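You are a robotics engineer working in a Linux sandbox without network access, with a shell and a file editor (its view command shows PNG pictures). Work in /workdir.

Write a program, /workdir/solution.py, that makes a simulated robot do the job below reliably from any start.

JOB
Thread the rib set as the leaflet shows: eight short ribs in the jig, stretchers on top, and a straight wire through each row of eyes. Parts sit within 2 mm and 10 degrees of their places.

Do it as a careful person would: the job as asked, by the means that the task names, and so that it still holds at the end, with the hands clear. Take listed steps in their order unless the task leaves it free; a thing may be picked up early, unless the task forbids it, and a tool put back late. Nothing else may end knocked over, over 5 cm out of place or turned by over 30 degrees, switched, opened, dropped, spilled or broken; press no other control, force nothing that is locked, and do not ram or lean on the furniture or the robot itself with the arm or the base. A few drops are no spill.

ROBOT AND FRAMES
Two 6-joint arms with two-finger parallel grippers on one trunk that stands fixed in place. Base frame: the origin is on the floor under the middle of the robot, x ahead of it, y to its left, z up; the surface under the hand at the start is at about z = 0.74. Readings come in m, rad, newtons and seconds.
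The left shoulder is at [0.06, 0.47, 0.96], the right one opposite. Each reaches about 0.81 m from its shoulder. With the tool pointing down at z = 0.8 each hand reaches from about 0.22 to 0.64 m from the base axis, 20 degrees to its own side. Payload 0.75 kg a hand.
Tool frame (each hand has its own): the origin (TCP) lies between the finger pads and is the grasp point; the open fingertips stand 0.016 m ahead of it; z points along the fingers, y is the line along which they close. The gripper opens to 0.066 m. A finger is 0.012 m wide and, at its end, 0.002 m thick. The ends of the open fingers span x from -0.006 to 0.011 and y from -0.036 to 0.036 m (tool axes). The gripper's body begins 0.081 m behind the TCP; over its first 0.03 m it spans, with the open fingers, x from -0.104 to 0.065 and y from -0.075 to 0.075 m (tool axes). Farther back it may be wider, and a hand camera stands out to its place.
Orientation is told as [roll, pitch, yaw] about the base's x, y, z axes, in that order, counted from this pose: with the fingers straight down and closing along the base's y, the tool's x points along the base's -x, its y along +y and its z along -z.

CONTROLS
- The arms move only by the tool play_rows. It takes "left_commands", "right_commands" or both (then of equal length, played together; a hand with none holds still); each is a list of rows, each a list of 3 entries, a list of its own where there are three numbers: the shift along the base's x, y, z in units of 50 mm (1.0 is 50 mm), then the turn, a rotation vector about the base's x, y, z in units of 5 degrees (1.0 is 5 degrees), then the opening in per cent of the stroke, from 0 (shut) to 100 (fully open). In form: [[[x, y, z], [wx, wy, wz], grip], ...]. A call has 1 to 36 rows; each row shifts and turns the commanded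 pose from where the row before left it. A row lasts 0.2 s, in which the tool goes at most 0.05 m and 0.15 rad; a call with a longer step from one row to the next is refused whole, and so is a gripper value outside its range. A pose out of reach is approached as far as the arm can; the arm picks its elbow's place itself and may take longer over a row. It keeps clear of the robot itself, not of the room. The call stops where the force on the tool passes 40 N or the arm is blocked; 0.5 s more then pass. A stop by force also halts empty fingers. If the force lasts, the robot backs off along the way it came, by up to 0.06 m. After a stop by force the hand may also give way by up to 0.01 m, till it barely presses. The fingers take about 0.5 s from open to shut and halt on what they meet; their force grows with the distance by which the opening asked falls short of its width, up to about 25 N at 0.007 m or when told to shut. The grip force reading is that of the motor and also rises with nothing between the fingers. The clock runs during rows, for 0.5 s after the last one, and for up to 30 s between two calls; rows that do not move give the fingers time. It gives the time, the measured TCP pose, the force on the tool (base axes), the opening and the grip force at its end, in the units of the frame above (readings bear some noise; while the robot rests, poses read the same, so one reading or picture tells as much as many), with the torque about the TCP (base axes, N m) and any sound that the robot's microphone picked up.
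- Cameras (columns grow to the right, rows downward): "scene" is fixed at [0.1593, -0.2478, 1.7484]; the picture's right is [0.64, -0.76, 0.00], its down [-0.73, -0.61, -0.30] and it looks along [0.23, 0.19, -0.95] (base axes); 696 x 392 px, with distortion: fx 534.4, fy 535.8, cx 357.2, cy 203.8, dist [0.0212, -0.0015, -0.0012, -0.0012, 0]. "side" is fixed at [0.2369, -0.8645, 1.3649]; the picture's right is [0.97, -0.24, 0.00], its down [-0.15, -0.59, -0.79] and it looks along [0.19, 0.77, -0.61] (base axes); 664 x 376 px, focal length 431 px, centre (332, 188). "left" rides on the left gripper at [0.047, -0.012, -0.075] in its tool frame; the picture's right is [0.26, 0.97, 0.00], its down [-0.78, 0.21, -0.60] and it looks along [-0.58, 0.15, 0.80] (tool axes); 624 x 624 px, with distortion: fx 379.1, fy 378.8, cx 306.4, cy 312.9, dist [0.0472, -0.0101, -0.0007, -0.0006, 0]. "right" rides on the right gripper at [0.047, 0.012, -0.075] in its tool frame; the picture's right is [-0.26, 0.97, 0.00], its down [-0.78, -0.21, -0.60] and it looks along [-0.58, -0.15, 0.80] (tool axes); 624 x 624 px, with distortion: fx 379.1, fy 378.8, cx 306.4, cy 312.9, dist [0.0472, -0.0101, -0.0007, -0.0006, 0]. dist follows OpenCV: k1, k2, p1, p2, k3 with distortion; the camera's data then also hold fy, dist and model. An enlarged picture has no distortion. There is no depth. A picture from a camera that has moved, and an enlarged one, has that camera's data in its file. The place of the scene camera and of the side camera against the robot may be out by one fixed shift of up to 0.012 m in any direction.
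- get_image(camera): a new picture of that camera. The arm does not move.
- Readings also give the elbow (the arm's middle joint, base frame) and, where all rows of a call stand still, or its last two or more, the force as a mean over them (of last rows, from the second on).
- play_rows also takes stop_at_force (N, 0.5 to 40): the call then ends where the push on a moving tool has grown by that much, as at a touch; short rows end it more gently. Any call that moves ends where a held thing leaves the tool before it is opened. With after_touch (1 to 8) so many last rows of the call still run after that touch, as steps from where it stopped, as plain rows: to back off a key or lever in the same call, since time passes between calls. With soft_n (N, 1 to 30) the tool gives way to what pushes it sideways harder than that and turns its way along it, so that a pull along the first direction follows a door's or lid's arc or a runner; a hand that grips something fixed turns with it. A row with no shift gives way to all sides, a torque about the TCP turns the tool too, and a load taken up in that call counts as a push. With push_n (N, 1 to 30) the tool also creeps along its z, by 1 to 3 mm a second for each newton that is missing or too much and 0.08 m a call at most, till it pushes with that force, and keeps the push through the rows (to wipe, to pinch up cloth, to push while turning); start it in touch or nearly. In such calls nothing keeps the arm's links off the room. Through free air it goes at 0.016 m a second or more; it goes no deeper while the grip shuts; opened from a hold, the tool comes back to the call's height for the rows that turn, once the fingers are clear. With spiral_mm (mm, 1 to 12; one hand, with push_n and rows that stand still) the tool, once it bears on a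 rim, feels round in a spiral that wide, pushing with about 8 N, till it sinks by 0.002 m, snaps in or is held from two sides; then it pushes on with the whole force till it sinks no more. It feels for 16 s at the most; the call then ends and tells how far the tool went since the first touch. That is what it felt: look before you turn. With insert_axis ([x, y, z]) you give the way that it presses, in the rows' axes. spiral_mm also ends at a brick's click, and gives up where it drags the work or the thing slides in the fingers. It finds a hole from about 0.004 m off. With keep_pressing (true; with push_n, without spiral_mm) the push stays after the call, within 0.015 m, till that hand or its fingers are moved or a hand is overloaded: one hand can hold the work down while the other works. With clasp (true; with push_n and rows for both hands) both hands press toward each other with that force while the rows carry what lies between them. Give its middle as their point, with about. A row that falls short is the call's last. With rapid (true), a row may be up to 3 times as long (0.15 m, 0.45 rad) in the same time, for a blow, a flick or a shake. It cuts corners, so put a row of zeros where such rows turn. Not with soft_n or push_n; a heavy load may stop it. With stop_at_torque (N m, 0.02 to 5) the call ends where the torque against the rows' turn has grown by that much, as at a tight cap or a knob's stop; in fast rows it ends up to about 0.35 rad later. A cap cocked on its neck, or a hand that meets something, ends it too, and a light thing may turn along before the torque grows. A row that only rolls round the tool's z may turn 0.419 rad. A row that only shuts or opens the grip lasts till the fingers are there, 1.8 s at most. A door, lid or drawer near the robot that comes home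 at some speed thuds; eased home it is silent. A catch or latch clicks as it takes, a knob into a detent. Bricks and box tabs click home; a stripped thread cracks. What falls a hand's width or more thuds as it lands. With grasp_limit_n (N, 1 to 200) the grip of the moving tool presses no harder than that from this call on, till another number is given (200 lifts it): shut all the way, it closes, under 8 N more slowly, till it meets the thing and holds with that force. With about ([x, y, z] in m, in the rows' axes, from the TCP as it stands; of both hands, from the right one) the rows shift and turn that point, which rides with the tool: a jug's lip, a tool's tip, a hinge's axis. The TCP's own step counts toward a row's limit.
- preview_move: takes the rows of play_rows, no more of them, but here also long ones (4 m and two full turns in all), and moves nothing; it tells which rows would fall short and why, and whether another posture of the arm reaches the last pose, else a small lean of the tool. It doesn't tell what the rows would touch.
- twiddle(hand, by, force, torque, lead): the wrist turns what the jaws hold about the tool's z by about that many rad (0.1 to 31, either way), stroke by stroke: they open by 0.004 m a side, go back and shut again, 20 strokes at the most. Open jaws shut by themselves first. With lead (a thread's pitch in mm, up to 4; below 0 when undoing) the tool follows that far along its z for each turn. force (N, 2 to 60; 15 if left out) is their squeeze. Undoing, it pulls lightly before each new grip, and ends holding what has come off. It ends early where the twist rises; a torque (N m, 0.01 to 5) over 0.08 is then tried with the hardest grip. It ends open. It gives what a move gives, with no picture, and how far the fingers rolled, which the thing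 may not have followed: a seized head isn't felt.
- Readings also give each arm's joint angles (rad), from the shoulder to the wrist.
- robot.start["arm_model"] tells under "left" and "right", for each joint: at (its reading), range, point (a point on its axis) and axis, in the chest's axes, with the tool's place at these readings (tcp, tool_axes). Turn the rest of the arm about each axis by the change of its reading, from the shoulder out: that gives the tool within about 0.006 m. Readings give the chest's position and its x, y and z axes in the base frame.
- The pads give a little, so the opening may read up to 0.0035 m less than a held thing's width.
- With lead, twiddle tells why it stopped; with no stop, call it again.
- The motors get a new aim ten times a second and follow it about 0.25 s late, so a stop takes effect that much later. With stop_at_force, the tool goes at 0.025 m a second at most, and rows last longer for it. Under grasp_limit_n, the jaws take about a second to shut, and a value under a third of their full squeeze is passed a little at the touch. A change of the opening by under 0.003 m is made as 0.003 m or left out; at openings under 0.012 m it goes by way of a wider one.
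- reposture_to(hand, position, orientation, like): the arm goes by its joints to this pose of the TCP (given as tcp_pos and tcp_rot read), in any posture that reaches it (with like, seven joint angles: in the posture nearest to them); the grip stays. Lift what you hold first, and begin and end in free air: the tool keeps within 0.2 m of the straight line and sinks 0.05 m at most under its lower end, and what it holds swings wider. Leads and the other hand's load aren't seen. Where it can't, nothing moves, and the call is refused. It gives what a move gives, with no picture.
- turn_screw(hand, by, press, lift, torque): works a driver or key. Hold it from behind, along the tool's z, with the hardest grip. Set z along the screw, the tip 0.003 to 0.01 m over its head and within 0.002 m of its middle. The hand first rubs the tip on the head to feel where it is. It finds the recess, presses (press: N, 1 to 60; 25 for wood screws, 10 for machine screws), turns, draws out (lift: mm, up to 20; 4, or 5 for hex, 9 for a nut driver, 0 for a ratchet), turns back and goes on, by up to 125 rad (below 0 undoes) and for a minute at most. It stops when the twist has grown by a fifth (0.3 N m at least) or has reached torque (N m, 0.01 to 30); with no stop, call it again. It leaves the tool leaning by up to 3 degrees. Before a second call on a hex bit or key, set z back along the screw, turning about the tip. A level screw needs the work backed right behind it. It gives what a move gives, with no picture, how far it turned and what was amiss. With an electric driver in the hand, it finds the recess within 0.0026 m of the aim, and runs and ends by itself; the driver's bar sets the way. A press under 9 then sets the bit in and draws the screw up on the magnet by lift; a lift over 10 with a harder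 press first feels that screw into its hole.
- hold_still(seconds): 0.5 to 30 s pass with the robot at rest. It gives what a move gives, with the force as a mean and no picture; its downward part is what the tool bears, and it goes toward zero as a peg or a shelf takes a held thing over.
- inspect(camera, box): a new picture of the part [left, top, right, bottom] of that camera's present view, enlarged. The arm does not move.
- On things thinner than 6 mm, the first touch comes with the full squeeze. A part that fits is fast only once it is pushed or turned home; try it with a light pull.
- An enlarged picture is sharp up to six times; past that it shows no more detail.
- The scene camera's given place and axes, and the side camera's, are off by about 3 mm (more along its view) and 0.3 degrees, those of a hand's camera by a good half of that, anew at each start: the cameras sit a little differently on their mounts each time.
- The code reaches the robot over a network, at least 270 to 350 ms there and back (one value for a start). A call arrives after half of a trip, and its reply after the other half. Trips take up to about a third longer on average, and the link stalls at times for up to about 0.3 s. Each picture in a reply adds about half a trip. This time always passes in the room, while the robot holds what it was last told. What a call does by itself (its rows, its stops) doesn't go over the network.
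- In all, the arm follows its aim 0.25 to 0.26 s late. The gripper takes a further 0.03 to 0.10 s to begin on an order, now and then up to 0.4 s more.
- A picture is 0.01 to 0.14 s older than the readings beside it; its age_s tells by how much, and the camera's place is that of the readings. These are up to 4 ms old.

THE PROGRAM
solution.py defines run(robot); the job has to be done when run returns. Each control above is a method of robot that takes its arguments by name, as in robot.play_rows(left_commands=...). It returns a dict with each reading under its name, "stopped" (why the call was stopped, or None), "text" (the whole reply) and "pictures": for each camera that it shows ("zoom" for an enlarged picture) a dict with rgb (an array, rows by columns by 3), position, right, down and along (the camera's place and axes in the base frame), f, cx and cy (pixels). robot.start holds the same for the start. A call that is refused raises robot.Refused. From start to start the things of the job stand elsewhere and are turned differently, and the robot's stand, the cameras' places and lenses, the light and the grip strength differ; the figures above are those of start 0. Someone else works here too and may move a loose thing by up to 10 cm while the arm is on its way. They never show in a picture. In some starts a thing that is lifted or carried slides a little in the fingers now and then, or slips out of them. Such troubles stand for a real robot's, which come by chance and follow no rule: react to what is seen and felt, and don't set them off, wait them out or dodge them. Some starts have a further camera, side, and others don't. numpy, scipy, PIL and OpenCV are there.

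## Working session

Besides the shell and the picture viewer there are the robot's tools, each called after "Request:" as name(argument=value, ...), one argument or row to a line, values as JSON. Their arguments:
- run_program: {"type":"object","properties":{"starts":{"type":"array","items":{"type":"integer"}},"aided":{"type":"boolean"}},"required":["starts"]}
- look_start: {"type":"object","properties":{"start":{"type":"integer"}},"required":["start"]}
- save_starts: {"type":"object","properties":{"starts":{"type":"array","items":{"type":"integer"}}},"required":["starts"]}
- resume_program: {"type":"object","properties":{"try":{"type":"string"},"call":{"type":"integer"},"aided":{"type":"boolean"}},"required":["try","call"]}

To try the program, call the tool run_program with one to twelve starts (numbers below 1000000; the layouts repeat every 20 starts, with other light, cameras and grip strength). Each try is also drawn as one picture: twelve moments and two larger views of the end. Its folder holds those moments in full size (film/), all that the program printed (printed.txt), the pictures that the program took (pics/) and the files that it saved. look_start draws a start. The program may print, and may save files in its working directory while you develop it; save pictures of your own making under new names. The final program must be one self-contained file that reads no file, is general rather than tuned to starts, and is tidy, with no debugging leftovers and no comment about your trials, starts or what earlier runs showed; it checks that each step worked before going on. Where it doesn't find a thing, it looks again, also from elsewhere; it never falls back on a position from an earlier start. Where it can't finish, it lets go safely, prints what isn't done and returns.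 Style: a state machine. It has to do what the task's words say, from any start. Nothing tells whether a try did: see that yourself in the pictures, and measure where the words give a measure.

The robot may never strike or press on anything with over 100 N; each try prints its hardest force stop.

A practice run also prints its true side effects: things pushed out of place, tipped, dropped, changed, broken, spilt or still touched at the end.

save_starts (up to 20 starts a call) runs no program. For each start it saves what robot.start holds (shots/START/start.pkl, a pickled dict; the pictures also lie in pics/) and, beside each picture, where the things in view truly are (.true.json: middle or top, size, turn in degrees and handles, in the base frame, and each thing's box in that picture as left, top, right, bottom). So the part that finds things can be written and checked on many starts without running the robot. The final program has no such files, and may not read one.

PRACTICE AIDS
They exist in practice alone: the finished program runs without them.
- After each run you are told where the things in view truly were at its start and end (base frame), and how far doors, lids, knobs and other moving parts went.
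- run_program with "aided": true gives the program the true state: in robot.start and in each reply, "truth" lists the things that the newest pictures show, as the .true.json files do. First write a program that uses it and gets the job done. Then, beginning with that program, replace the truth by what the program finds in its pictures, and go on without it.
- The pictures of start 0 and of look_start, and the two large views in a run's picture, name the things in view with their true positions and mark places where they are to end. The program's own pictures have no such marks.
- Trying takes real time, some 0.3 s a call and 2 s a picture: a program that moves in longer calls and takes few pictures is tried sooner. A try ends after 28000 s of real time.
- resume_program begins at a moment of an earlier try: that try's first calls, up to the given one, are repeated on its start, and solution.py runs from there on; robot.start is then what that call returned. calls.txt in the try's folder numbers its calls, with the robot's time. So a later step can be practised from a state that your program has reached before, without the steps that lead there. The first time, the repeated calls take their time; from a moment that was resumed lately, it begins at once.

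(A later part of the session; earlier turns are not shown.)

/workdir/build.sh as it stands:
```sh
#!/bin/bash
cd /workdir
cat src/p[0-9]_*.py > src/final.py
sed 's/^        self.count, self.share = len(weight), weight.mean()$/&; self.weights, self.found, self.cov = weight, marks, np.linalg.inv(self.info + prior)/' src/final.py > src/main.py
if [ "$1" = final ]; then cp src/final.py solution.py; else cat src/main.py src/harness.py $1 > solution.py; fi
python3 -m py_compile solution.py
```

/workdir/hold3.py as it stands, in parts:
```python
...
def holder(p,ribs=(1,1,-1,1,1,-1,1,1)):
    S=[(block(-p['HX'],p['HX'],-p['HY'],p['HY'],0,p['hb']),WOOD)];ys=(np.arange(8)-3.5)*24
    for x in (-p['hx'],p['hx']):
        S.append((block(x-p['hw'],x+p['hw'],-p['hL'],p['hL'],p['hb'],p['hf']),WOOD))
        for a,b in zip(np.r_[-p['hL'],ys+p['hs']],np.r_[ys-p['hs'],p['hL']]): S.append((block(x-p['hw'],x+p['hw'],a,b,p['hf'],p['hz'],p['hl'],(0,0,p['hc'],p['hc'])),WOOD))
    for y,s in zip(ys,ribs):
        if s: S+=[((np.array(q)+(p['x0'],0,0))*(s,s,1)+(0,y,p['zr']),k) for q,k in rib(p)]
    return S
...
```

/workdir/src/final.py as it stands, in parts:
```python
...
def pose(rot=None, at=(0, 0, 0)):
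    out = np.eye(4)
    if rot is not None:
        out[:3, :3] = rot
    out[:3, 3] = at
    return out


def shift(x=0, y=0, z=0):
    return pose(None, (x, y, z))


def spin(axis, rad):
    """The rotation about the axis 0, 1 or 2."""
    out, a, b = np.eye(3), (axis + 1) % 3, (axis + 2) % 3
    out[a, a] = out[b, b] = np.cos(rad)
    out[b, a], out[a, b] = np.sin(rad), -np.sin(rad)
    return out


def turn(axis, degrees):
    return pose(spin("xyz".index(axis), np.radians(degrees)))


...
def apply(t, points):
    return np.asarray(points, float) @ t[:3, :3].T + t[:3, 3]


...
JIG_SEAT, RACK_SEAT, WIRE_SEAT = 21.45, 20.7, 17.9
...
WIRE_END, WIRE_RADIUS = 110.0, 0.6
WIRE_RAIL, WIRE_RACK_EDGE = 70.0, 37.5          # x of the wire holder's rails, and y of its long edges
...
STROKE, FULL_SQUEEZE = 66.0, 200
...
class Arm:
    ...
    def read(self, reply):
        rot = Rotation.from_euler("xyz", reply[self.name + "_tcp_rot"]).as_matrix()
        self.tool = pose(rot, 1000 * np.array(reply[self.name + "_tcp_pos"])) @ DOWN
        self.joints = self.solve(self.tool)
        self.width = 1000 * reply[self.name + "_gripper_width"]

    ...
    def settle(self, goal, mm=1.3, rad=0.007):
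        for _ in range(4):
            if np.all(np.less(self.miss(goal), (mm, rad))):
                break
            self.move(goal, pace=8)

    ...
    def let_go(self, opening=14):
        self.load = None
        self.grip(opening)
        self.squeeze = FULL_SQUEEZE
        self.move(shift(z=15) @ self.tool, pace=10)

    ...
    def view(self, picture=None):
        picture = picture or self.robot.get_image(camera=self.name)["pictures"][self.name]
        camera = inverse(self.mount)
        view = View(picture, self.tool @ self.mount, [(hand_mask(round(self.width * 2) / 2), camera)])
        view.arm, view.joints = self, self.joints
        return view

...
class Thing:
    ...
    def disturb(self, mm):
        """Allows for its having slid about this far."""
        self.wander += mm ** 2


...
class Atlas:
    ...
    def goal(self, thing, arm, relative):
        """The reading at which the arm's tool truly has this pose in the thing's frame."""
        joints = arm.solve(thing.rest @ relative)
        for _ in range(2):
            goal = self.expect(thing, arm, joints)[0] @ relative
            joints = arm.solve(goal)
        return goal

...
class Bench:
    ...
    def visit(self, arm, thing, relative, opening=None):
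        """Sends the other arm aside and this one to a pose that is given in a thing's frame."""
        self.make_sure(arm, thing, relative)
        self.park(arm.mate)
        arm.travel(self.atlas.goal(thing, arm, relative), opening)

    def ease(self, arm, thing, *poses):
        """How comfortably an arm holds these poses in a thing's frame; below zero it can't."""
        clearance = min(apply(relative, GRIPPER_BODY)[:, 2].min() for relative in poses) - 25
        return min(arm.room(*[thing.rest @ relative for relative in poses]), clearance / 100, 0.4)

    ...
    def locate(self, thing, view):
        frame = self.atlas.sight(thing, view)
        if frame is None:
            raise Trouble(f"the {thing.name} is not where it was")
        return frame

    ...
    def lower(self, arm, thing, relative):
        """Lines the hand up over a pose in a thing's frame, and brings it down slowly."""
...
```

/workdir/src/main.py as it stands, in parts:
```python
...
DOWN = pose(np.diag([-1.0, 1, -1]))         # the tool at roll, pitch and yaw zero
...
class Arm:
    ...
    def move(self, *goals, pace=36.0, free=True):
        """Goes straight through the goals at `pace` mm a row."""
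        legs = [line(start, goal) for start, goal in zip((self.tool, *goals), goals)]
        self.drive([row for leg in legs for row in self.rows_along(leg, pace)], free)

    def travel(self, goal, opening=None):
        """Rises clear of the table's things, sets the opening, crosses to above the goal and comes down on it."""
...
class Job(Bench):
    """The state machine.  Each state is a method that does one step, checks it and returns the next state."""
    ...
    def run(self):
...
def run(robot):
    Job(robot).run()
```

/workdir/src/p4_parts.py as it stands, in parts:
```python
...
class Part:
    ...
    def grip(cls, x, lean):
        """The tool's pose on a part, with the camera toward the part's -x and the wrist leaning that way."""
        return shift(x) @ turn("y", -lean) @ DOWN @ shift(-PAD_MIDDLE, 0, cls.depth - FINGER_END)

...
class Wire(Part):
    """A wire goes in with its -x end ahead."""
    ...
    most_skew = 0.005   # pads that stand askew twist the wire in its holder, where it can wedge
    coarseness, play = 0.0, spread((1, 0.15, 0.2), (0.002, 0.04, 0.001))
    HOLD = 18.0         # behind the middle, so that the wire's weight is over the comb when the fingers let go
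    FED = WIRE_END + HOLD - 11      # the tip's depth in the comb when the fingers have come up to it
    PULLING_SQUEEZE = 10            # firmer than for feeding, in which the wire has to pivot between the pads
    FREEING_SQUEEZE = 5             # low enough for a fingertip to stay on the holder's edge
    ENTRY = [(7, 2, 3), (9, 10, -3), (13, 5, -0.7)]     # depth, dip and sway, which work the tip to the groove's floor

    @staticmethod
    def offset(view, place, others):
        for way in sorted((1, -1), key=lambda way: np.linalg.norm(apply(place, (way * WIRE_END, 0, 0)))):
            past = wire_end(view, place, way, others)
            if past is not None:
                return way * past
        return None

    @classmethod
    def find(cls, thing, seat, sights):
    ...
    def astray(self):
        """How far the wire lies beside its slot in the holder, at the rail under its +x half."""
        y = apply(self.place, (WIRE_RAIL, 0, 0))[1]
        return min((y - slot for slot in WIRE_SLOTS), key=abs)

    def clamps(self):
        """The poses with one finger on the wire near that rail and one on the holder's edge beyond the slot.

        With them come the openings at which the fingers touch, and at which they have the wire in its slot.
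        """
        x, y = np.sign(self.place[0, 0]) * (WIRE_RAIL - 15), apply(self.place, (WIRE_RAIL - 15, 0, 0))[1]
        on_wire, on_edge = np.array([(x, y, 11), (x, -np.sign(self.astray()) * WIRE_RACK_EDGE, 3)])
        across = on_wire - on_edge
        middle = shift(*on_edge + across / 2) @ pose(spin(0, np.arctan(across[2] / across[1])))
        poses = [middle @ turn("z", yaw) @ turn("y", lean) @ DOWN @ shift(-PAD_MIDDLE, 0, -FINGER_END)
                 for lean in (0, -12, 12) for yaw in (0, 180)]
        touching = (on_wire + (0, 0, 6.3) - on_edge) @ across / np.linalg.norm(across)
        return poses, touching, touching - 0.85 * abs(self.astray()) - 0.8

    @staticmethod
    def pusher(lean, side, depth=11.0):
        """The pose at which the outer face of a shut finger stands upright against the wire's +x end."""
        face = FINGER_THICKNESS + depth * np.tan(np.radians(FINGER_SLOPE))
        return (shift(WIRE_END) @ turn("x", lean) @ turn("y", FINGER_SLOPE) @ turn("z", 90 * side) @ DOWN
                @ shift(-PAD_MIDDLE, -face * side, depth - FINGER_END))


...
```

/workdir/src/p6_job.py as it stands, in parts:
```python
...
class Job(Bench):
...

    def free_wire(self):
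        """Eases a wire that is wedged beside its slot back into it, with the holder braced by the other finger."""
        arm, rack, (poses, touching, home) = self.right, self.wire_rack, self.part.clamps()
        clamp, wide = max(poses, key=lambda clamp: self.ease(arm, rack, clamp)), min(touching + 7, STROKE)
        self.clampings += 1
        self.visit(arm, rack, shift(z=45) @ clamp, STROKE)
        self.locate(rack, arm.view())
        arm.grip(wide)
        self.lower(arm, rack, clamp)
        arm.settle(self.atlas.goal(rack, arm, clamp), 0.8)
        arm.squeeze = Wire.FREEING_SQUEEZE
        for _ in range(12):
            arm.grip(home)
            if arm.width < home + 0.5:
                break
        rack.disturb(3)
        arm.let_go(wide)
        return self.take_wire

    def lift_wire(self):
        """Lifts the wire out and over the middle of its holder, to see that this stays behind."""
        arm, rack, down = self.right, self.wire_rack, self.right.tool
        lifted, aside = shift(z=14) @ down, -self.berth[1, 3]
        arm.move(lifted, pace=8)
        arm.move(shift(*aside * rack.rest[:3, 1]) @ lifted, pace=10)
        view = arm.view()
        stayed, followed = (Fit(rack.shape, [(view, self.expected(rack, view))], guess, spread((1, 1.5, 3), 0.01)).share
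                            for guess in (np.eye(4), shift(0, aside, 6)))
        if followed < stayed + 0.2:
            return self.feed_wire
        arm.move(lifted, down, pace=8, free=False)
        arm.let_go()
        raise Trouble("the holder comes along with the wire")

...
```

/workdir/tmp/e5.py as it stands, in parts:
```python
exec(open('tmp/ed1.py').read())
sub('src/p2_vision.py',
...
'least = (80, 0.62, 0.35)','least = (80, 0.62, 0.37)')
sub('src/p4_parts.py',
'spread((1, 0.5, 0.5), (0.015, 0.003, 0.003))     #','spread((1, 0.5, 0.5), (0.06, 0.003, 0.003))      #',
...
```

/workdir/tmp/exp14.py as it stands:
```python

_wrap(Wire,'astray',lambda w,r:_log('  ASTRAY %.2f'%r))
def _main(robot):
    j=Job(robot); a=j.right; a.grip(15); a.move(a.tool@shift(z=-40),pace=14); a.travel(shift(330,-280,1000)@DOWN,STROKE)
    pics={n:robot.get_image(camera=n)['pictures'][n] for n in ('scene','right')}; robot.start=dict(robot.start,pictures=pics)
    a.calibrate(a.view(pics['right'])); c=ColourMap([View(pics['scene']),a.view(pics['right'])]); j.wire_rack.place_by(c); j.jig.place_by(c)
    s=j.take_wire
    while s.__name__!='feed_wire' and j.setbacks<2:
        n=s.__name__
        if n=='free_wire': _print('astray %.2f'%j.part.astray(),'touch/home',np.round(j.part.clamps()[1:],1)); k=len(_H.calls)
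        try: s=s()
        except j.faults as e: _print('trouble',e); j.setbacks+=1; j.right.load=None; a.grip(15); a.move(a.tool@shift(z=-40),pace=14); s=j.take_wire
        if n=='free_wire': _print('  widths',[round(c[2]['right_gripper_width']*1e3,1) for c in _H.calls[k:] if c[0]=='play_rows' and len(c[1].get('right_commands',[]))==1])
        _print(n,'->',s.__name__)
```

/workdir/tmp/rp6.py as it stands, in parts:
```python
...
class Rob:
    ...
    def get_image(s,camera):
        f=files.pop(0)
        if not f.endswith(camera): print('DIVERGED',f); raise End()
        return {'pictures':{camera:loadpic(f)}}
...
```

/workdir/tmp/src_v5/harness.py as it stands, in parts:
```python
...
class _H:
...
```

Request:
resume_program(
  try="033_start13",
  call=52,
)

```text
start 13: the program ran to its end; ended at 209 s after 67 calls; force stops 0; side effects: set lace0 is still touched; picture: runs/056_start13/film.png
truly, at the start (base frame, m): threading jig middle [0.41, -0.015, 0.756], turned -90.0 degrees; short black rib middle [0.408, 0.325, 0.764], turned -86.0 degrees; short black rib middle [0.409, 0.301, 0.764], turned -86.0 degrees; short black rib middle [0.417, 0.277, 0.764], turned 94.0 degrees; short black rib middle [0.412, 0.253, 0.764], turned -86.0 degrees; short black rib middle [0.414, 0.229, 0.764], turned -86.0 degrees; short black rib middle [0.422, 0.205, 0.764], turned 94.0 degrees; short black rib middle [0.417, 0.181, 0.764], turned -86.0 degrees; short black rib middle [0.418, 0.157, 0.764], turned -86.0 degrees; straight wire middle [0.426, -0.289, 0.759], turned -80.0 degrees; straight wire middle [0.391, -0.295, 0.759], turned -80.0 degrees; long rib holder middle [0.416, 0.241, 0.754], turned -86.0 degrees; wire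 holder middle [0.409, -0.292, 0.75], turned -80.0 degrees; rib set leaflet middle [0.731, -0.082, 0.873], turned -96.0 degrees
truly, at the end (base frame, m): threading jig middle [0.41, -0.015, 0.756], turned -90.0 degrees; short black rib middle [0.408, 0.325, 0.764], turned -86.0 degrees; short black rib middle [0.409, 0.301, 0.764], turned -86.0 degrees; short black rib middle [0.417, 0.277, 0.764], turned 94.0 degrees; short black rib middle [0.412, 0.253, 0.764], turned -86.0 degrees; short black rib middle [0.414, 0.229, 0.764], turned -86.0 degrees; short black rib middle [0.422, 0.205, 0.764], turned 94.0 degrees; short black rib middle [0.417, 0.181, 0.764], turned -86.0 degrees; short black rib middle [0.418, 0.157, 0.764], turned -86.0 degrees; straight wire middle [0.407, -0.291, 0.773], turned -80.0 degrees; straight wire middle [0.389, -0.295, 0.759], turned -81.0 degrees; wire holder middle [0.407, -0.293, 0.75], turned -81.0 degrees; long rib holder middle [0.416, 0.241, 0.754], turned -86.0 degrees; white tray middle [0.745, -0.465, 0.755], turned -90.0 degrees; rib set leaflet middle [0.731, -0.082, 0.873], turned -96.0 degrees
take_wire -> free_wire
astray 3.87 touch/home [60.4 56.3]
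  widths [66.1, 60.0, 59.7, 59.7, 59.4, 59.4, 59.2, 59.2, 59.2, 58.9, 58.9, 58.9, 58.9, 66.1]
free_wire -> take_wire
take_wire -> free_wire
astray 2.11 touch/home [58.8 56.2]
  widths [66.1, 58.6, 58.6, 58.3, 58.3, 58.3, 58.0, 58.0, 58.0, 58.0, 58.0, 58.0, 58.0, 66.1]
free_wire -> take_wire
take_wire -> lift_wire
lift_wire -> feed_wire
calls 67 time 208.3 real 158
```

```bash
cd /workdir && grep -n "STATE\|part wire\|rows r 1 " runs/056_start13/log.txt | cut -c1-130; grep -n "STATE\|part wire\|rows r 1 " runs/055_start13/log.txt | cut -c1-130
```

```text
1:   1   78.4   rows r 1 w 15.1 ff 0.1 F [-3.4, -0.7, 1.0] 
9:   5   84.9 STATE take_wire slot None [] real 16
24:  11  106.1   part wire [-109.97   22.71   17.14  109.98   17.91   17.64] roll 0.0
29:  11  106.1   part wire [-110.    -17.54   17.76  110.    -18.71   17.79] roll 0.0
41:  11  106.1 STATE free_wire slot None [] real 39
49:  14  111.9   rows r 1 w 66.1 ff 0.0 F [-0.2, 0.2, 1.5] 
54:  17  119.0   rows r 1 w 60.0 ff 7.4 F [-0.7, -0.9, 3.2] 
55:  18  120.1   rows r 1 w 59.7 ff 6.1 F [-0.6, -1.3, 2.4] 
56:  19  121.1   rows r 1 w 59.7 ff 5.6 F [-1.1, -0.2, 3.7] 
57:  20  122.2   rows r 1 w 59.4 ff 4.9 F [-0.6, -2.5, 2.7] 
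58:  21  123.2   rows r 1 w 59.4 ff 4.4 F [-1.6, -1.7, 3.3] 
59:  22  124.2   rows r 1 w 59.2 ff 4.5 F [-0.5, -0.2, 3.9] 
60:  23  125.3   rows r 1 w 59.2 ff 3.8 F [-0.9, -0.4, 2.7] 
61:  24  126.3   rows r 1 w 59.2 ff 3.6 F [0.1, -0.7, 1.7] 
62:  25  127.3   rows r 1 w 58.9 ff 3.5 F [-0.1, 0.1, 3.1] 
63:  26  128.4   rows r 1 w 58.9 ff 3.1 F [-1.0, 0.4, 2.8] 
64:  27  129.4   rows r 1 w 58.9 ff 2.9 F [0.5, 0.1, 1.2] 
65:  28  130.4   rows r 1 w 58.9 ff 2.3 F [-0.5, 0.1, 1.7] 
66:  29  131.6   rows r 1 w 66.1 ff 0.0 F [0.0, 0.0, 1.5] 
69:  30  133.3 STATE take_wire slot None [] real 75
80:  34  145.4   part wire [-109.98   20.77   17.11  109.99   17.     17.73] roll 0.0
85:  34  145.4   part wire [-110.    -18.43   17.77  110.    -18.48   17.8 ] roll 0.0
97:  34  145.4 STATE free_wire slot None [] real 89
105:  37  155.3   rows r 1 w 66.1 ff 0.2 F [0.2, 0.3, 1.5] 
112:  41  162.9   rows r 1 w 58.6 ff 4.6 F [1.4, 1.8, -3.0] 
113:  42  164.0   rows r 1 w 58.6 ff 5.0 F [1.5, 1.6, -2.3] 
114:  43  165.1   rows r 1 w 58.3 ff 5.1 F [1.9, 2.0, -2.4] 
115:  44  166.1   rows r 1 w 58.3 ff 4.0 F [1.3, 1.0, -3.1] 
116:  45  167.1   rows r 1 w 58.3 ff 3.2 F [1.4, 0.4, -2.3] 
117:  46  168.1   rows r 1 w 58.0 ff 3.5 F [1.8, 1.1, -2.2] 
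118:  47  169.2   rows r 1 w 58.0 ff 3.4 F [0.6, 1.3, -2.3] 
119:  48  170.2   rows r 1 w 58.0 ff 3.2 F [1.5, 1.6, -2.1] 
120:  49  171.2   rows r 1 w 58.0 ff 3.0 F [1.0, 1.1, -2.2] 
121:  50  172.3   rows r 1 w 58.0 ff 3.4 F [1.9, 0.8, -1.4] 
122:  51  173.3   rows r 1 w 58.0 ff 3.1 F [1.1, 1.2, -0.5] 
123:  52  174.3   rows r 1 w 58.0 ff 2.9 F [0.6, 0.3, -1.5] 
124:  53  175.6   rows r 1 w 66.1 ff 0.0 F [-0.9, 1.2, -2.2] 
127:  54  177.2 STATE take_wire slot None [] real 127
138:  58  189.3   part wire [-110.     17.42   17.7   110.     17.49   17.69] roll 0.0
143:  58  189.3   part wire [-110.    -17.06   17.75  110.    -18.75   17.77] roll 0.0
158:  60  197.6   part wire [-111.85   17.24   17.72  108.15   17.31   17.7 ] roll 0.0
159:  61  199.7   rows r 1 w 14.5 ff 0.1 F [-1.7, 0.3, 0.3] 
165:  63  202.5   part wire [-111.86   17.28   17.71  108.14   17.31   17.71] roll 0.0
166:  64  204.7   rows r 1 w 0.0 ff 18.3 F [-1.6, -0.8, 1.5] 
167:  64  204.7 STATE lift_wire slot None [] real 152
1:   1   38.7   rows r 1 w 15.4 ff 0.1 F [-0.5, -0.4, -0.6] 
9:   5   45.4 STATE take_wire slot None [] real 11
24:  11   66.9   part wire [-109.97   21.54   17.11  109.98   16.76   17.79] roll 0.0
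29:  11   66.9   part wire [-110.    -17.81   17.74  110.    -17.34   17.8 ] roll -0.0
41:  11   66.9 STATE free_wire slot None [] real 32
49:  14   72.7   rows r 1 w 65.8 ff 0.0 F [0.0, 0.4, 1.8] 
56:  18   80.1   rows r 1 w 58.9 ff 12.0 F [1.0, 0.9, -3.1] 
57:  19   81.1   rows r 1 w 58.9 ff 7.0 F [0.4, 0.3, -3.1] 
58:  20   82.2   rows r 1 w 58.6 ff 5.9 F [0.8, -1.3, -3.3] 
59:  21   83.2   rows r 1 w 58.6 ff 5.3 F [-0.2, -0.5, -2.9] 
60:  22   84.3   rows r 1 w 58.3 ff 5.5 F [0.0, -0.4, -3.2] 
61:  23   85.3   rows r 1 w 58.0 ff 4.5 F [1.2, 0.3, -2.1] 
62:  24   86.3   rows r 1 w 58.0 ff 4.7 F [0.6, -0.1, -2.1] 
63:  25   87.5   rows r 1 w 58.0 ff 4.5 F [0.3, 0.5, -2.5] 
64:  26   88.6   rows r 1 w 58.0 ff 4.7 F [0.0, -0.3, -2.8] 
65:  27   89.6   rows r 1 w 58.0 ff 4.6 F [-0.6, 0.2, -2.2] 
66:  28   90.6   rows r 1 w 58.0 ff 4.5 F [-0.8, 0.7, -2.7] 
67:  29   91.6   rows r 1 w 58.0 ff 4.3 F [0.4, -0.6, -2.3] 
68:  30   92.8   rows r 1 w 66.1 ff 0.0 F [1.8, 2.0, -2.5] 
71:  31   94.7 STATE take_wire slot None [] real 59
82:  35  107.1   part wire [-110.     17.54   17.8   110.     17.57   17.74] roll 0.0
87:  35  107.1   part wire [-110.    -17.34   17.75  110.    -17.4    17.83] roll 0.0
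102:  37  115.2   part wire [-110.35   17.39   17.81  109.65   17.41   17.75] roll 0.0
103:  38  117.2   rows r 1 w 14.8 ff 0.1 F [-1.2, -0.2, 0.0] 
109:  40  120.0   part wire [-110.36   17.42   17.81  109.64   17.43   17.75] roll -0.0
110:  41  122.2   rows r 1 w 0.3 ff 18.3 F [-2.2, -0.6, 0.4] 
111:  41  122.2 STATE lift_wire slot None [] real 82
```

Request:
resume_program(
  try="024_start6",
  call=51,
)

```text
start 6: the program ran to its end; ended at 231 s after 72 calls; force stops 0; side effects: set lace1 is still touched; picture: runs/057_start6/film.png
truly, at the start (base frame, m): threading jig middle [0.46, -0.115, 0.756], turned -90.0 degrees; short black rib middle [0.457, 0.229, 0.764], turned -90.0 degrees; short black rib middle [0.457, 0.205, 0.764], turned -90.0 degrees; short black rib middle [0.463, 0.181, 0.764], turned 90.0 degrees; short black rib middle [0.457, 0.157, 0.764], turned -90.0 degrees; short black rib middle [0.457, 0.133, 0.764], turned -90.0 degrees; short black rib middle [0.463, 0.109, 0.764], turned 90.0 degrees; short black rib middle [0.457, 0.085, 0.764], turned -90.0 degrees; short black rib middle [0.457, 0.061, 0.764], turned -90.0 degrees; straight wire middle [0.457, -0.377, 0.759], turned -92.0 degrees; straight wire middle [0.421, -0.376, 0.759], turned -92.0 degrees; long rib holder middle [0.46, 0.145, 0.754], turned -90.0 degrees; wire holder middle [0.439, -0.377, 0.75], turned -92.0 degrees; rib set leaflet middle [0.78, -0.097, 0.873], turned -92.0 degrees
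truly, at the end (base frame, m): threading jig middle [0.46, -0.115, 0.756], turned -90.0 degrees; short black rib middle [0.457, 0.229, 0.764], turned -90.0 degrees; short black rib middle [0.457, 0.205, 0.764], turned -90.0 degrees; short black rib middle [0.463, 0.181, 0.764], turned 90.0 degrees; short black rib middle [0.457, 0.157, 0.764], turned -90.0 degrees; short black rib middle [0.457, 0.133, 0.764], turned -90.0 degrees; short black rib middle [0.463, 0.109, 0.764], turned 90.0 degrees; short black rib middle [0.457, 0.085, 0.764], turned -90.0 degrees; short black rib middle [0.457, 0.061, 0.764], turned -90.0 degrees; straight wire middle [0.461, -0.38, 0.759], turned -95.0 degrees; straight wire middle [0.443, -0.377, 0.772], turned -95.0 degrees; wire holder middle [0.443, -0.378, 0.75], turned -95.0 degrees; white tray middle [0.795, -0.565, 0.755], turned -90.0 degrees; rib set leaflet middle [0.78, -0.097, 0.873], turned -92.0 degrees; long rib holder middle [0.46, 0.145, 0.754], turned -90.0 degrees
take_wire -> free_wire
astray -4.78 touch/home [27.1 22.2]
  widths [65.5, 34.6, 26.2, 26.2, 25.9, 25.9, 25.9, 25.0, 24.7, 24.7, 24.5, 24.2, 24.2, 24.0, 34.1]
free_wire -> take_wire
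take_wire -> free_wire
astray -2.63 touch/home [25.4 22.4]
  widths [66.0, 31.9, 25.9, 25.0, 24.7, 24.5, 24.5, 24.5, 24.5, 24.5, 24.5, 24.5, 24.5, 24.5, 32.4]
free_wire -> take_wire
take_wire -> lift_wire
lift_wire -> feed_wire
calls 72 time 230.5 real 161
```

Request:
resume_program(
  try="031_start2",
  call=78,
)

```text
start 2: the program ran to its end; ended at 220 s after 49 calls; force stops 0; side effects: set lace0 is still touched; picture: runs/058_start2/film.png
truly, at the start (base frame, m): threading jig middle [0.51, 0.035, 0.756], turned -90.0 degrees; short black rib middle [0.506, 0.379, 0.764], turned -90.0 degrees; short black rib middle [0.506, 0.355, 0.764], turned -90.0 degrees; short black rib middle [0.513, 0.331, 0.764], turned 90.0 degrees; short black rib middle [0.506, 0.307, 0.764], turned -90.0 degrees; short black rib middle [0.506, 0.283, 0.764], turned -90.0 degrees; short black rib middle [0.513, 0.259, 0.764], turned 90.0 degrees; short black rib middle [0.507, 0.235, 0.764], turned -90.0 degrees; short black rib middle [0.507, 0.211, 0.764], turned -90.0 degrees; straight wire middle [0.566, -0.255, 0.759], turned -72.0 degrees; straight wire middle [0.532, -0.267, 0.759], turned -72.0 degrees; long rib holder middle [0.51, 0.295, 0.754], turned -90.0 degrees; wire holder middle [0.549, -0.261, 0.75], turned -72.0 degrees
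truly, at the end (base frame, m): threading jig middle [0.51, 0.035, 0.756], turned -90.0 degrees; short black rib middle [0.506, 0.379, 0.764], turned -90.0 degrees; short black rib middle [0.506, 0.355, 0.764], turned -90.0 degrees; short black rib middle [0.513, 0.331, 0.764], turned 90.0 degrees; short black rib middle [0.506, 0.307, 0.764], turned -90.0 degrees; short black rib middle [0.506, 0.283, 0.764], turned -90.0 degrees; short black rib middle [0.513, 0.259, 0.764], turned 90.0 degrees; short black rib middle [0.507, 0.235, 0.764], turned -90.0 degrees; short black rib middle [0.507, 0.211, 0.764], turned -90.0 degrees; straight wire middle [0.543, -0.264, 0.774], turned -71.0 degrees; straight wire middle [0.525, -0.27, 0.759], turned -71.0 degrees; wire holder middle [0.543, -0.264, 0.75], turned -71.0 degrees; white tray middle [0.845, -0.415, 0.755], turned -90.0 degrees; long rib holder middle [0.51, 0.295, 0.754], turned -90.0 degrees; rib set leaflet middle [0.848, -0.068, 0.873], turned -93.0 degrees
take_wire -> free_wire
astray 2.86 touch/home [59.4 56.2]
  widths [65.7, 59.1, 58.8, 58.8, 58.8, 58.5, 58.5, 58.2, 58.2, 58.2, 58.2, 58.2, 58.2, 66.0]
free_wire -> take_wire
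take_wire -> lift_wire
lift_wire -> feed_wire
calls 49 time 219.4 real 112
```

```bash
cd /workdir && for f in runs/0{33,35,48,52,54,55,56,57,58}_*/log.txt; do echo -n "$f: "; grep -B1 -A3 "STATE lift_wire" $f | grep "rows r" | sed 's/.*rows r \([0-9]*\) w \([^ ]*\) ff \([^ ]*\).*/\2:\3/' | head -12 | tr '\n' ' '; echo; done
```

```text
runs/033_start10/log.txt: 
runs/033_start13/log.txt: 
runs/033_start2/log.txt: 
runs/033_start24/log.txt: 
runs/033_start3/log.txt: 
runs/033_start5/log.txt: 
runs/033_start6/log.txt: 
runs/035_start10/log.txt: 
runs/035_start13/log.txt: 
runs/035_start2/log.txt: 
runs/035_start24/log.txt: 
runs/035_start6/log.txt: 
runs/048_start421821/log.txt: 0.4:10.6 0.4:11.3 0.4:10.2 0.7:8.1 0.7:7.8 0.7:8.3 
runs/048_start498528/log.txt: 0.8:2.2 0.8:2.3 0.8:2.2 0.3:15.8 0.3:15.9 0.3:14.9 
runs/048_start542932/log.txt: 1.1:0.9 0.0:31.1 0.0:31.2 0.4:12.4 0.4:12.4 0.4:12.6 
runs/048_start575235/log.txt: 0.0:18.0 0.0:16.9 0.0:17.7 0.0:12.2 0.0:12.5 0.0:13.3 
runs/052_start2/log.txt: 0.0:19.0 0.0:18.8 0.0:18.5 0.3:15.2 0.3:15.0 0.3:15.4 
runs/052_start6/log.txt: 0.7:6.4 0.5:5.8 0.5:5.3 0.2:13.7 0.0:12.5 0.0:12.4 0.2:17.1 0.2:17.2 0.2:16.9 0.0:15.3 0.0:15.0 0.0:15.4 
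runs/052_start630741/log.txt: 0.0:17.3 0.0:16.8 0.0:17.6 0.4:17.3 0.4:17.0 0.4:17.2 
runs/052_start766549/log.txt: 0.5:5.7 0.7:6.4 0.7:5.7 0.3:14.3 0.3:13.8 0.3:13.7 
runs/054_start5/log.txt: 0.8:2.3 0.8:2.6 0.8:3.0 
runs/055_start13/log.txt: 0.3:18.3 0.3:18.0 0.3:17.7 
runs/056_start13/log.txt: 0.0:18.3 0.0:18.3 0.0:18.2 
runs/057_start6/log.txt: 0.5:12.4 0.5:12.6 0.5:12.4 
runs/058_start2/log.txt: 0.3:16.8 0.3:17.0 0.3:16.5 
```

```bash
cd /workdir && python3 - <<'E'
exec(open('tmp/ed1.py').read())
s=open('src/p4_parts.py').read()
a=s.index('    def clamps(self):'); b=s.index('    @staticmethod\n    def pusher(')
s=s[:a]+'''    def clamps(self):
        """The poses with one finger by the wire, near that rail, and one on the holder's edge beyond the slot.

        With them comes the opening at which both fingers touch.
        """
        x, y = np.sign(self.place[0, 0]) * (WIRE_RAIL - 15), apply(self.place, (WIRE_RAIL - 15, 0, 0))[1]
        tip, brace = np.array([(x, y, 11), (x, -np.sign(self.astray()) * WIRE_RACK_EDGE, 3)])
        across = (tip - brace) / np.linalg.norm(tip - brace)
        middle = shift(*(tip + brace) / 2) @ pose(spin(0, np.arctan(across[2] / across[1])))
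        poses = [middle @ turn("z", yaw) @ self.grip(0, lean) @ shift(z=-self.depth)
                 for lean in (0, 12, -12) for yaw in (0, 180)]
        return poses, ((x, y, WIRE_SEAT - WIRE_RADIUS) - brace) @ across

'''+s[b:]
open('src/p4_parts.py','w').write(s)
s=open('src/p6_job.py').read()
a=s.index('    def free_wire(self):'); b=s.index('    def lift_wire(self):')
s=s[:a]+'''    def free_wire(self):
        """Eases a wire that is wedged beside its slot back toward it, while the other finger braces the holder."""
        arm, rack, (poses, span) = self.right, self.wire_rack, self.part.clamps()
        clamp, wide = max(poses, key=lambda clamp: self.ease(arm, rack, clamp)), min(span + 7, STROKE)
        self.clampings += 1
        self.visit(arm, rack, shift(z=45) @ clamp, STROKE)
        self.locate(rack, arm.view())
        arm.grip(wide)
        self.lower(arm, rack, clamp)
        arm.settle(self.atlas.goal(rack, arm, clamp), 0.8)
        arm.squeeze = Wire.FREEING_SQUEEZE
        arm.grip(span - abs(self.part.astray()) - 0.6)
        self.robot.hold_still(seconds=14)       # the wire gives way slowly
        rack.disturb(3)
        arm.let_go(wide)
        return self.take_wire

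'''+s[b:]
open('src/p6_job.py','w').write(s)
E
./build.sh tmp/exp14.py && awk 'length>120' src/final.py; diff tmp/final_v5.py src/final.py
```

```text
94a95
> WIRE_RAIL, WIRE_RACK_EDGE = 70.0, 37.5          # x of the wire holder's rails, and y of its long edges
171,172c172,173
<     solids = [(block(-115, 115, -37.5, 37.5, 0, 7.6), WOOD)]
<     for x in (-70, 70):
---
>     solids = [(block(-115, 115, -WIRE_RACK_EDGE, WIRE_RACK_EDGE, 0, 7.6), WOOD)]
>     for x in (-WIRE_RAIL, WIRE_RAIL):
768c769
<     def let_go(self):
---
>     def let_go(self, opening=14):
770c771
<         self.grip(14)
---
>         self.grip(opening)
1024a1026
>     FREEING_SQUEEZE = 5             # low enough for a fingertip to stay on the holder's edge
1041a1044,1061
>     def astray(self):
>         """How far the wire lies beside its slot in the holder, at the rail under its +x half."""
>         y = apply(self.place, (WIRE_RAIL, 0, 0))[1]
>         return min((y - slot for slot in WIRE_SLOTS), key=abs)
> 
>     def clamps(self):
>         """The poses with one finger by the wire, near that rail, and one on the holder's edge beyond the slot.
> 
>         With them comes the opening at which both fingers touch.
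>         """
>         x, y = np.sign(self.place[0, 0]) * (WIRE_RAIL - 15), apply(self.place, (WIRE_RAIL - 15, 0, 0))[1]
>         tip, brace = np.array([(x, y, 11), (x, -np.sign(self.astray()) * WIRE_RACK_EDGE, 3)])
>         across = (tip - brace) / np.linalg.norm(tip - brace)
>         middle = shift(*(tip + brace) / 2) @ pose(spin(0, np.arctan(across[2] / across[1])))
>         poses = [middle @ turn("z", yaw) @ self.grip(0, lean) @ shift(z=-self.depth)
>                  for lean in (0, 12, -12) for yaw in (0, 180)]
>         return poses, ((x, y, WIRE_SEAT - WIRE_RADIUS) - brace) @ across
> 
1081c1101
<         self.wire_rack = Thing("wire holder", wire_rack_shape(), "wood", (115, 37.5))
---
>         self.wire_rack = Thing("wire holder", wire_rack_shape(), "wood", (115, WIRE_RACK_EDGE))
1261a1282
>     MOST_CLAMPINGS = 8      # of wedged wires
1265c1286
<         self.ribs, self.filled, self.threaded = [], [False] * 8, [False] * 2
---
>         self.ribs, self.filled, self.threaded, self.clampings = [], [False] * 8, [False] * 2, 0
1467a1489,1491
>         self.part = max(wires, key=lambda wire: abs(wire.astray()))
>         if abs(self.part.astray()) > 1.2 and self.clampings < self.MOST_CLAMPINGS:
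>             return self.free_wire
1471a1496,1512
> 
>     def free_wire(self):
>         """Eases a wire that is wedged beside its slot back toward it, while the other finger braces the holder."""
>         arm, rack, (poses, span) = self.right, self.wire_rack, self.part.clamps()
>         clamp, wide = max(poses, key=lambda clamp: self.ease(arm, rack, clamp)), min(span + 7, STROKE)
>         self.clampings += 1
>         self.visit(arm, rack, shift(z=45) @ clamp, STROKE)
>         self.locate(rack, arm.view())
>         arm.grip(wide)
>         self.lower(arm, rack, clamp)
>         arm.settle(self.atlas.goal(rack, arm, clamp), 0.8)
>         arm.squeeze = Wire.FREEING_SQUEEZE
>         arm.grip(span - abs(self.part.astray()) - 0.6)
>         self.robot.hold_still(seconds=14)       # the wire gives way slowly
>         rack.disturb(3)
>         arm.let_go(wide)
>         return self.take_wire
```

Request:
resume_program(
  try="024_start6",
  call=51,
)

```text
start 6: the program ran to its end; ended at 243 s after 55 calls; force stops 0; side effects: set lace1 is still touched; picture: runs/059_start6/film.png
truly, at the start (base frame, m): threading jig middle [0.46, -0.115, 0.756], turned -90.0 degrees; short black rib middle [0.457, 0.229, 0.764], turned -90.0 degrees; short black rib middle [0.457, 0.205, 0.764], turned -90.0 degrees; short black rib middle [0.463, 0.181, 0.764], turned 90.0 degrees; short black rib middle [0.457, 0.157, 0.764], turned -90.0 degrees; short black rib middle [0.457, 0.133, 0.764], turned -90.0 degrees; short black rib middle [0.463, 0.109, 0.764], turned 90.0 degrees; short black rib middle [0.457, 0.085, 0.764], turned -90.0 degrees; short black rib middle [0.457, 0.061, 0.764], turned -90.0 degrees; straight wire middle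 [0.457, -0.377, 0.759], turned -92.0 degrees; straight wire middle [0.421, -0.376, 0.759], turned -92.0 degrees; long rib holder middle [0.46, 0.145, 0.754], turned -90.0 degrees; wire holder middle [0.439, -0.377, 0.75], turned -92.0 degrees; rib set leaflet middle [0.78, -0.097, 0.873], turned -92.0 degrees
truly, at the end (base frame, m): threading jig middle [0.46, -0.115, 0.756], turned -90.0 degrees; short black rib middle [0.457, 0.229, 0.764], turned -90.0 degrees; short black rib middle [0.457, 0.205, 0.764], turned -90.0 degrees; short black rib middle [0.463, 0.181, 0.764], turned 90.0 degrees; short black rib middle [0.457, 0.157, 0.764], turned -90.0 degrees; short black rib middle [0.457, 0.133, 0.764], turned -90.0 degrees; short black rib middle [0.463, 0.109, 0.764], turned 90.0 degrees; short black rib middle [0.457, 0.085, 0.764], turned -90.0 degrees; short black rib middle [0.457, 0.061, 0.764], turned -90.0 degrees; straight wire middle [0.459, -0.379, 0.759], turned -95.0 degrees; straight wire middle [0.439, -0.376, 0.772], turned -95.0 degrees; wire holder middle [0.44, -0.377, 0.75], turned -94.0 degrees; white tray middle [0.795, -0.565, 0.755], turned -90.0 degrees; rib set leaflet middle [0.78, -0.097, 0.873], turned -92.0 degrees; long rib holder middle [0.46, 0.145, 0.754], turned -90.0 degrees
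take_wire -> free_wire
astray -4.72 touch/home [27.1]
  widths [65.5, 33.6, 26.4, 33.8]
free_wire -> take_wire
take_wire -> free_wire
astray -3.28 touch/home [25.9]
  widths [65.8, 32.9, 25.4, 33.4]
free_wire -> take_wire
take_wire -> lift_wire
lift_wire -> feed_wire
calls 55 time 242.7 real 169
```

Request:
resume_program(
  try="033_start5",
  call=49,
)

```text
start 5: the program ran to its end; ended at 167 s after 33 calls; force stops 0; side effects: set lace0 is still touched; picture: runs/060_start5/film.png
truly, at the start (base frame, m): threading jig middle [0.46, 0.035, 0.756], turned -90.0 degrees; short black rib middle [0.455, 0.377, 0.764], turned -88.0 degrees; short black rib middle [0.456, 0.353, 0.764], turned -88.0 degrees; short black rib middle [0.463, 0.33, 0.764], turned 92.0 degrees; short black rib middle [0.457, 0.305, 0.764], turned -88.0 degrees; short black rib middle [0.458, 0.281, 0.764], turned -88.0 degrees; short black rib middle [0.465, 0.258, 0.764], turned 92.0 degrees; short black rib middle [0.459, 0.233, 0.764], turned -88.0 degrees; short black rib middle [0.46, 0.209, 0.764], turned -88.0 degrees; straight wire middle [0.466, -0.232, 0.759], turned -76.0 degrees; straight wire middle [0.431, -0.241, 0.759], turned -76.0 degrees; long rib holder middle [0.461, 0.293, 0.754], turned -88.0 degrees; wire holder middle [0.448, -0.236, 0.75], turned -76.0 degrees
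truly, at the end (base frame, m): threading jig middle [0.46, 0.035, 0.756], turned -90.0 degrees; short black rib middle [0.455, 0.377, 0.764], turned -88.0 degrees; short black rib middle [0.456, 0.353, 0.764], turned -88.0 degrees; short black rib middle [0.463, 0.33, 0.764], turned 92.0 degrees; short black rib middle [0.457, 0.305, 0.764], turned -88.0 degrees; short black rib middle [0.458, 0.281, 0.764], turned -88.0 degrees; short black rib middle [0.465, 0.258, 0.764], turned 92.0 degrees; short black rib middle [0.459, 0.233, 0.764], turned -88.0 degrees; short black rib middle [0.46, 0.209, 0.764], turned -88.0 degrees; straight wire middle [0.454, -0.234, 0.772], turned -78.0 degrees; straight wire middle [0.437, -0.239, 0.759], turned -78.0 degrees; wire holder middle [0.455, -0.235, 0.75], turned -78.0 degrees; long rib holder middle [0.461, 0.293, 0.754], turned -88.0 degrees; white tray middle [0.795, -0.415, 0.755], turned -90.0 degrees; rib set leaflet middle [0.752, 0.038, 0.873], turned -87.0 degrees
take_wire -> free_wire
astray -3.14 touch/home [25.8]
  widths [32.8, 25.4, 32.4]
free_wire -> take_wire
take_wire -> lift_wire
lift_wire -> feed_wire
calls 33 time 166.2 real 97
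```

Request:
resume_program(
  try="024_start2",
  call=93,
)

```text
start 2: the program ran to its end; ended at 245 s after 39 calls; force stops 0; side effects: set lace0 is still touched; picture: runs/061_start2/film.png
truly, at the start (base frame, m): threading jig middle [0.51, 0.035, 0.756], turned -90.0 degrees; short black rib middle [0.506, 0.379, 0.764], turned -90.0 degrees; short black rib middle [0.506, 0.355, 0.764], turned -90.0 degrees; short black rib middle [0.513, 0.331, 0.764], turned 90.0 degrees; short black rib middle [0.506, 0.307, 0.764], turned -90.0 degrees; short black rib middle [0.506, 0.283, 0.764], turned -90.0 degrees; short black rib middle [0.513, 0.259, 0.764], turned 90.0 degrees; short black rib middle [0.507, 0.235, 0.764], turned -90.0 degrees; short black rib middle [0.507, 0.211, 0.764], turned -90.0 degrees; straight wire middle [0.566, -0.255, 0.759], turned -72.0 degrees; straight wire middle [0.532, -0.267, 0.759], turned -72.0 degrees; long rib holder middle [0.51, 0.295, 0.754], turned -90.0 degrees; wire holder middle [0.549, -0.261, 0.75], turned -72.0 degrees
truly, at the end (base frame, m): threading jig middle [0.51, 0.035, 0.756], turned -90.0 degrees; short black rib middle [0.506, 0.379, 0.764], turned -90.0 degrees; short black rib middle [0.506, 0.355, 0.764], turned -90.0 degrees; short black rib middle [0.513, 0.331, 0.764], turned 90.0 degrees; short black rib middle [0.506, 0.307, 0.764], turned -90.0 degrees; short black rib middle [0.506, 0.283, 0.764], turned -90.0 degrees; short black rib middle [0.513, 0.259, 0.764], turned 90.0 degrees; short black rib middle [0.507, 0.235, 0.764], turned -90.0 degrees; short black rib middle [0.507, 0.211, 0.764], turned -90.0 degrees; straight wire middle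 [0.548, -0.261, 0.775], turned -76.0 degrees; straight wire middle [0.528, -0.267, 0.759], turned -76.0 degrees; wire holder middle [0.545, -0.263, 0.75], turned -76.0 degrees; white tray middle [0.845, -0.415, 0.755], turned -90.0 degrees; long rib holder middle [0.51, 0.295, 0.754], turned -90.0 degrees; rib set leaflet middle [0.848, -0.068, 0.873], turned -93.0 degrees
take_wire -> free_wire
astray 2.56 touch/home [59.1]
  widths [66.0, 58.8, 66.0]
free_wire -> take_wire
take_wire -> lift_wire
lift_wire -> feed_wire
calls 39 time 244.3 real 119
```

```bash
cd /workdir && sed -n '1446,1456p' runs/052_start6/log.txt | cut -c1-150; sed -n '410,418p' runs/052_start6/calls.txt | cut -c1-120
cat > tmp/exp15.py <<'E'

def _main(robot):
    j=Job(robot)
    for a,y in ((j.left,120),(j.right,-120)):
        a.grip(15); a.move(a.tool@shift(z=-40),pace=14); a.travel(shift(310,y,1040)@DOWN,STROKE)
    pics={}
    for n in ('scene','left','right'): r=robot.get_image(camera=n); pics[n]=r['pictures'][n]
    robot.start=dict(_H.calls[-4][2],pictures=pics)
    Job(robot).run()
E
./build.sh tmp/exp15.py
```

```text
 412 1154.7 PRINT Setback: the holder comes along with the wire.
 412 1154.7 STATE recover slot 7 [('r', -65, 35)] real 1670
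 413 1155.8   rows r 1 w 13.7 ff 0.2 F [0.2, -0.2, -2.9] 
 414 1157.9   rows r 6 w 13.7 ff 0.0 F [-0.1, 0.6, -2.0] 
 414 1157.9   move r at [ 456. -419.  827.] miss [1.40 0.50 -1.52 |-0.9 -1.0 -2.8] q [-0.05  0.38  1.93  0.49  0.86  1.27]
 414 1157.9 STATE survey slot 7 [('r', -65, 35)] real 1673
 415 1162.7   rows r 19 w 13.7 ff 0.1 F [3.3, 0.4, 0.2] 
 415 1162.7   travel r at [ 290. -470.  960.] miss [0.20 -0.10 0.50 |4.0 0.0 0.0] q [ 0.   -0.37  2.29 -0.    1.22  0.  ]
 416 1168.9   rows l 27 w 66.0 ff 0.0 F [-4.3, 4.4, 0.0] 
 416 1168.9   travel l at [441.  12. 905.] miss [-1.02 -0.16 0.04 |0.3 0.2 -1.3] q [-0.84  0.66  1.14 -0.12  0.97  1.81]
 417 1168.9   fit 98 n 357 share 0.83 weak 0.77 [-0.12 -0.04 -0.09 |0.2 0.0 -0.1] sd [0.06 0.07 0.06 |1.0 0.8 0.7]
410 1151.8 s play_rows
411 1153.0 s play_rows
412 1154.7 s play_rows
413 1155.8 s play_rows
414 1157.9 s play_rows
415 1162.7 s play_rows
416 1168.9 s play_rows
417 1169.2 s get_image
418 1175.8 s play_rows
```

Request:
resume_program(
  try="052_start6",
  call=414,
)

```text
start 6: the program ran to its end; ended at 1608 s after 160 calls; force stops 0; side effects: none; picture: runs/062_start6/film.png
truly, at the start (base frame, m): threading jig middle [0.46, -0.115, 0.756], turned -90.0 degrees; short black rib middle [0.457, 0.229, 0.764], turned -90.0 degrees; short black rib middle [0.457, 0.205, 0.764], turned -90.0 degrees; short black rib middle [0.463, 0.181, 0.764], turned 90.0 degrees; short black rib middle [0.457, 0.157, 0.764], turned -90.0 degrees; short black rib middle [0.457, 0.133, 0.764], turned -90.0 degrees; short black rib middle [0.463, 0.109, 0.764], turned 90.0 degrees; short black rib middle [0.457, 0.085, 0.764], turned -90.0 degrees; short black rib middle [0.457, 0.061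, 0.764], turned -90.0 degrees; straight wire middle [0.457, -0.377, 0.759], turned -92.0 degrees; straight wire middle [0.421, -0.376, 0.759], turned -92.0 degrees; long rib holder middle [0.46, 0.145, 0.754], turned -90.0 degrees; wire holder middle [0.439, -0.377, 0.75], turned -92.0 degrees; rib set leaflet middle [0.78, -0.097, 0.873], turned -92.0 degrees
truly, at the end (base frame, m): threading jig middle [0.462, -0.114, 0.756], turned -90.0 degrees; short black rib middle [0.458, -0.081, 0.765], turned -90.0 degrees; short black rib middle [0.458, -0.104, 0.765], turned -90.0 degrees; short black rib middle [0.458, -0.125, 0.765], turned -90.0 degrees; short black rib middle [0.459, -0.147, 0.765], turned -90.0 degrees; short black rib middle [0.458, -0.059, 0.765], turned -90.0 degrees; short black rib middle [0.459, -0.169, 0.765], turned -90.0 degrees; short black rib middle [0.458, -0.037, 0.765], turned -90.0 degrees; short black rib middle [0.459, -0.191, 0.765], turned -90.0 degrees; straight wire middle [0.597, -0.113, 0.762], turned -90.0 degrees; straight wire middle [0.347, -0.113, 0.767], turned -90.0 degrees; wire holder middle [0.435, -0.376, 0.75], turned -92.0 degrees; long rib holder middle [0.46, 0.147, 0.754], turned -90.0 degrees
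calls 160 time 1607.4 real 456
```

```bash
cd /workdir && grep "STATE\|PRINT" runs/062_start6/log.txt | cut -c1-70; ./build.sh final && cp solution.py tmp/final_v6.py && rm -rf tmp/src_v6 && cp -r src tmp/src_v6 && wc -l solution.py && awk 'length>120' solution.py; python3 -m pyflakes solution.py 2>&1 | head; grep -n "open(\|_H\.\|truth" solution.py
```

```text
   9 1172.9 STATE calibrate slot None [] real 11
   9 1172.9 STATE survey slot None [] real 13
  15 1200.1 STATE take_wire slot None [] real 33
  19 1214.8 STATE free_wire slot None [] real 45
  32 1249.6 STATE take_wire slot None [] real 83
  42 1277.0 STATE lift_wire slot None [] real 107
  45 1280.4 STATE feed_wire slot None [] real 112
  57 1308.0 STATE release_wire slot None [] real 148
  59 1310.9 STATE check_wire slot None [] real 150
  63 1327.4 STATE push_wire slot None [] real 162
  80 1377.6 STATE check_wire slot None [] real 226
  92 1426.5 STATE survey slot None [] real 263
  98 1451.7 STATE take_wire slot None [] real 284
 108 1476.0 STATE lift_wire slot None [] real 306
 111 1479.7 STATE feed_wire slot None [] real 311
 123 1506.8 STATE release_wire slot None [] real 349
 125 1509.5 STATE check_wire slot None [] real 352
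 129 1516.5 STATE push_wire slot None [] real 361
 143 1550.8 STATE check_wire slot None [] real 407
 153 1575.3 STATE survey slot None [] real 431
 159 1599.2 STATE finish slot None [] real 451
1683 solution.py
python3.13: No module named pyflakes
4:parts; from these fits the program learns how far each arm's readings lie from the truth, and from its own moves how
```

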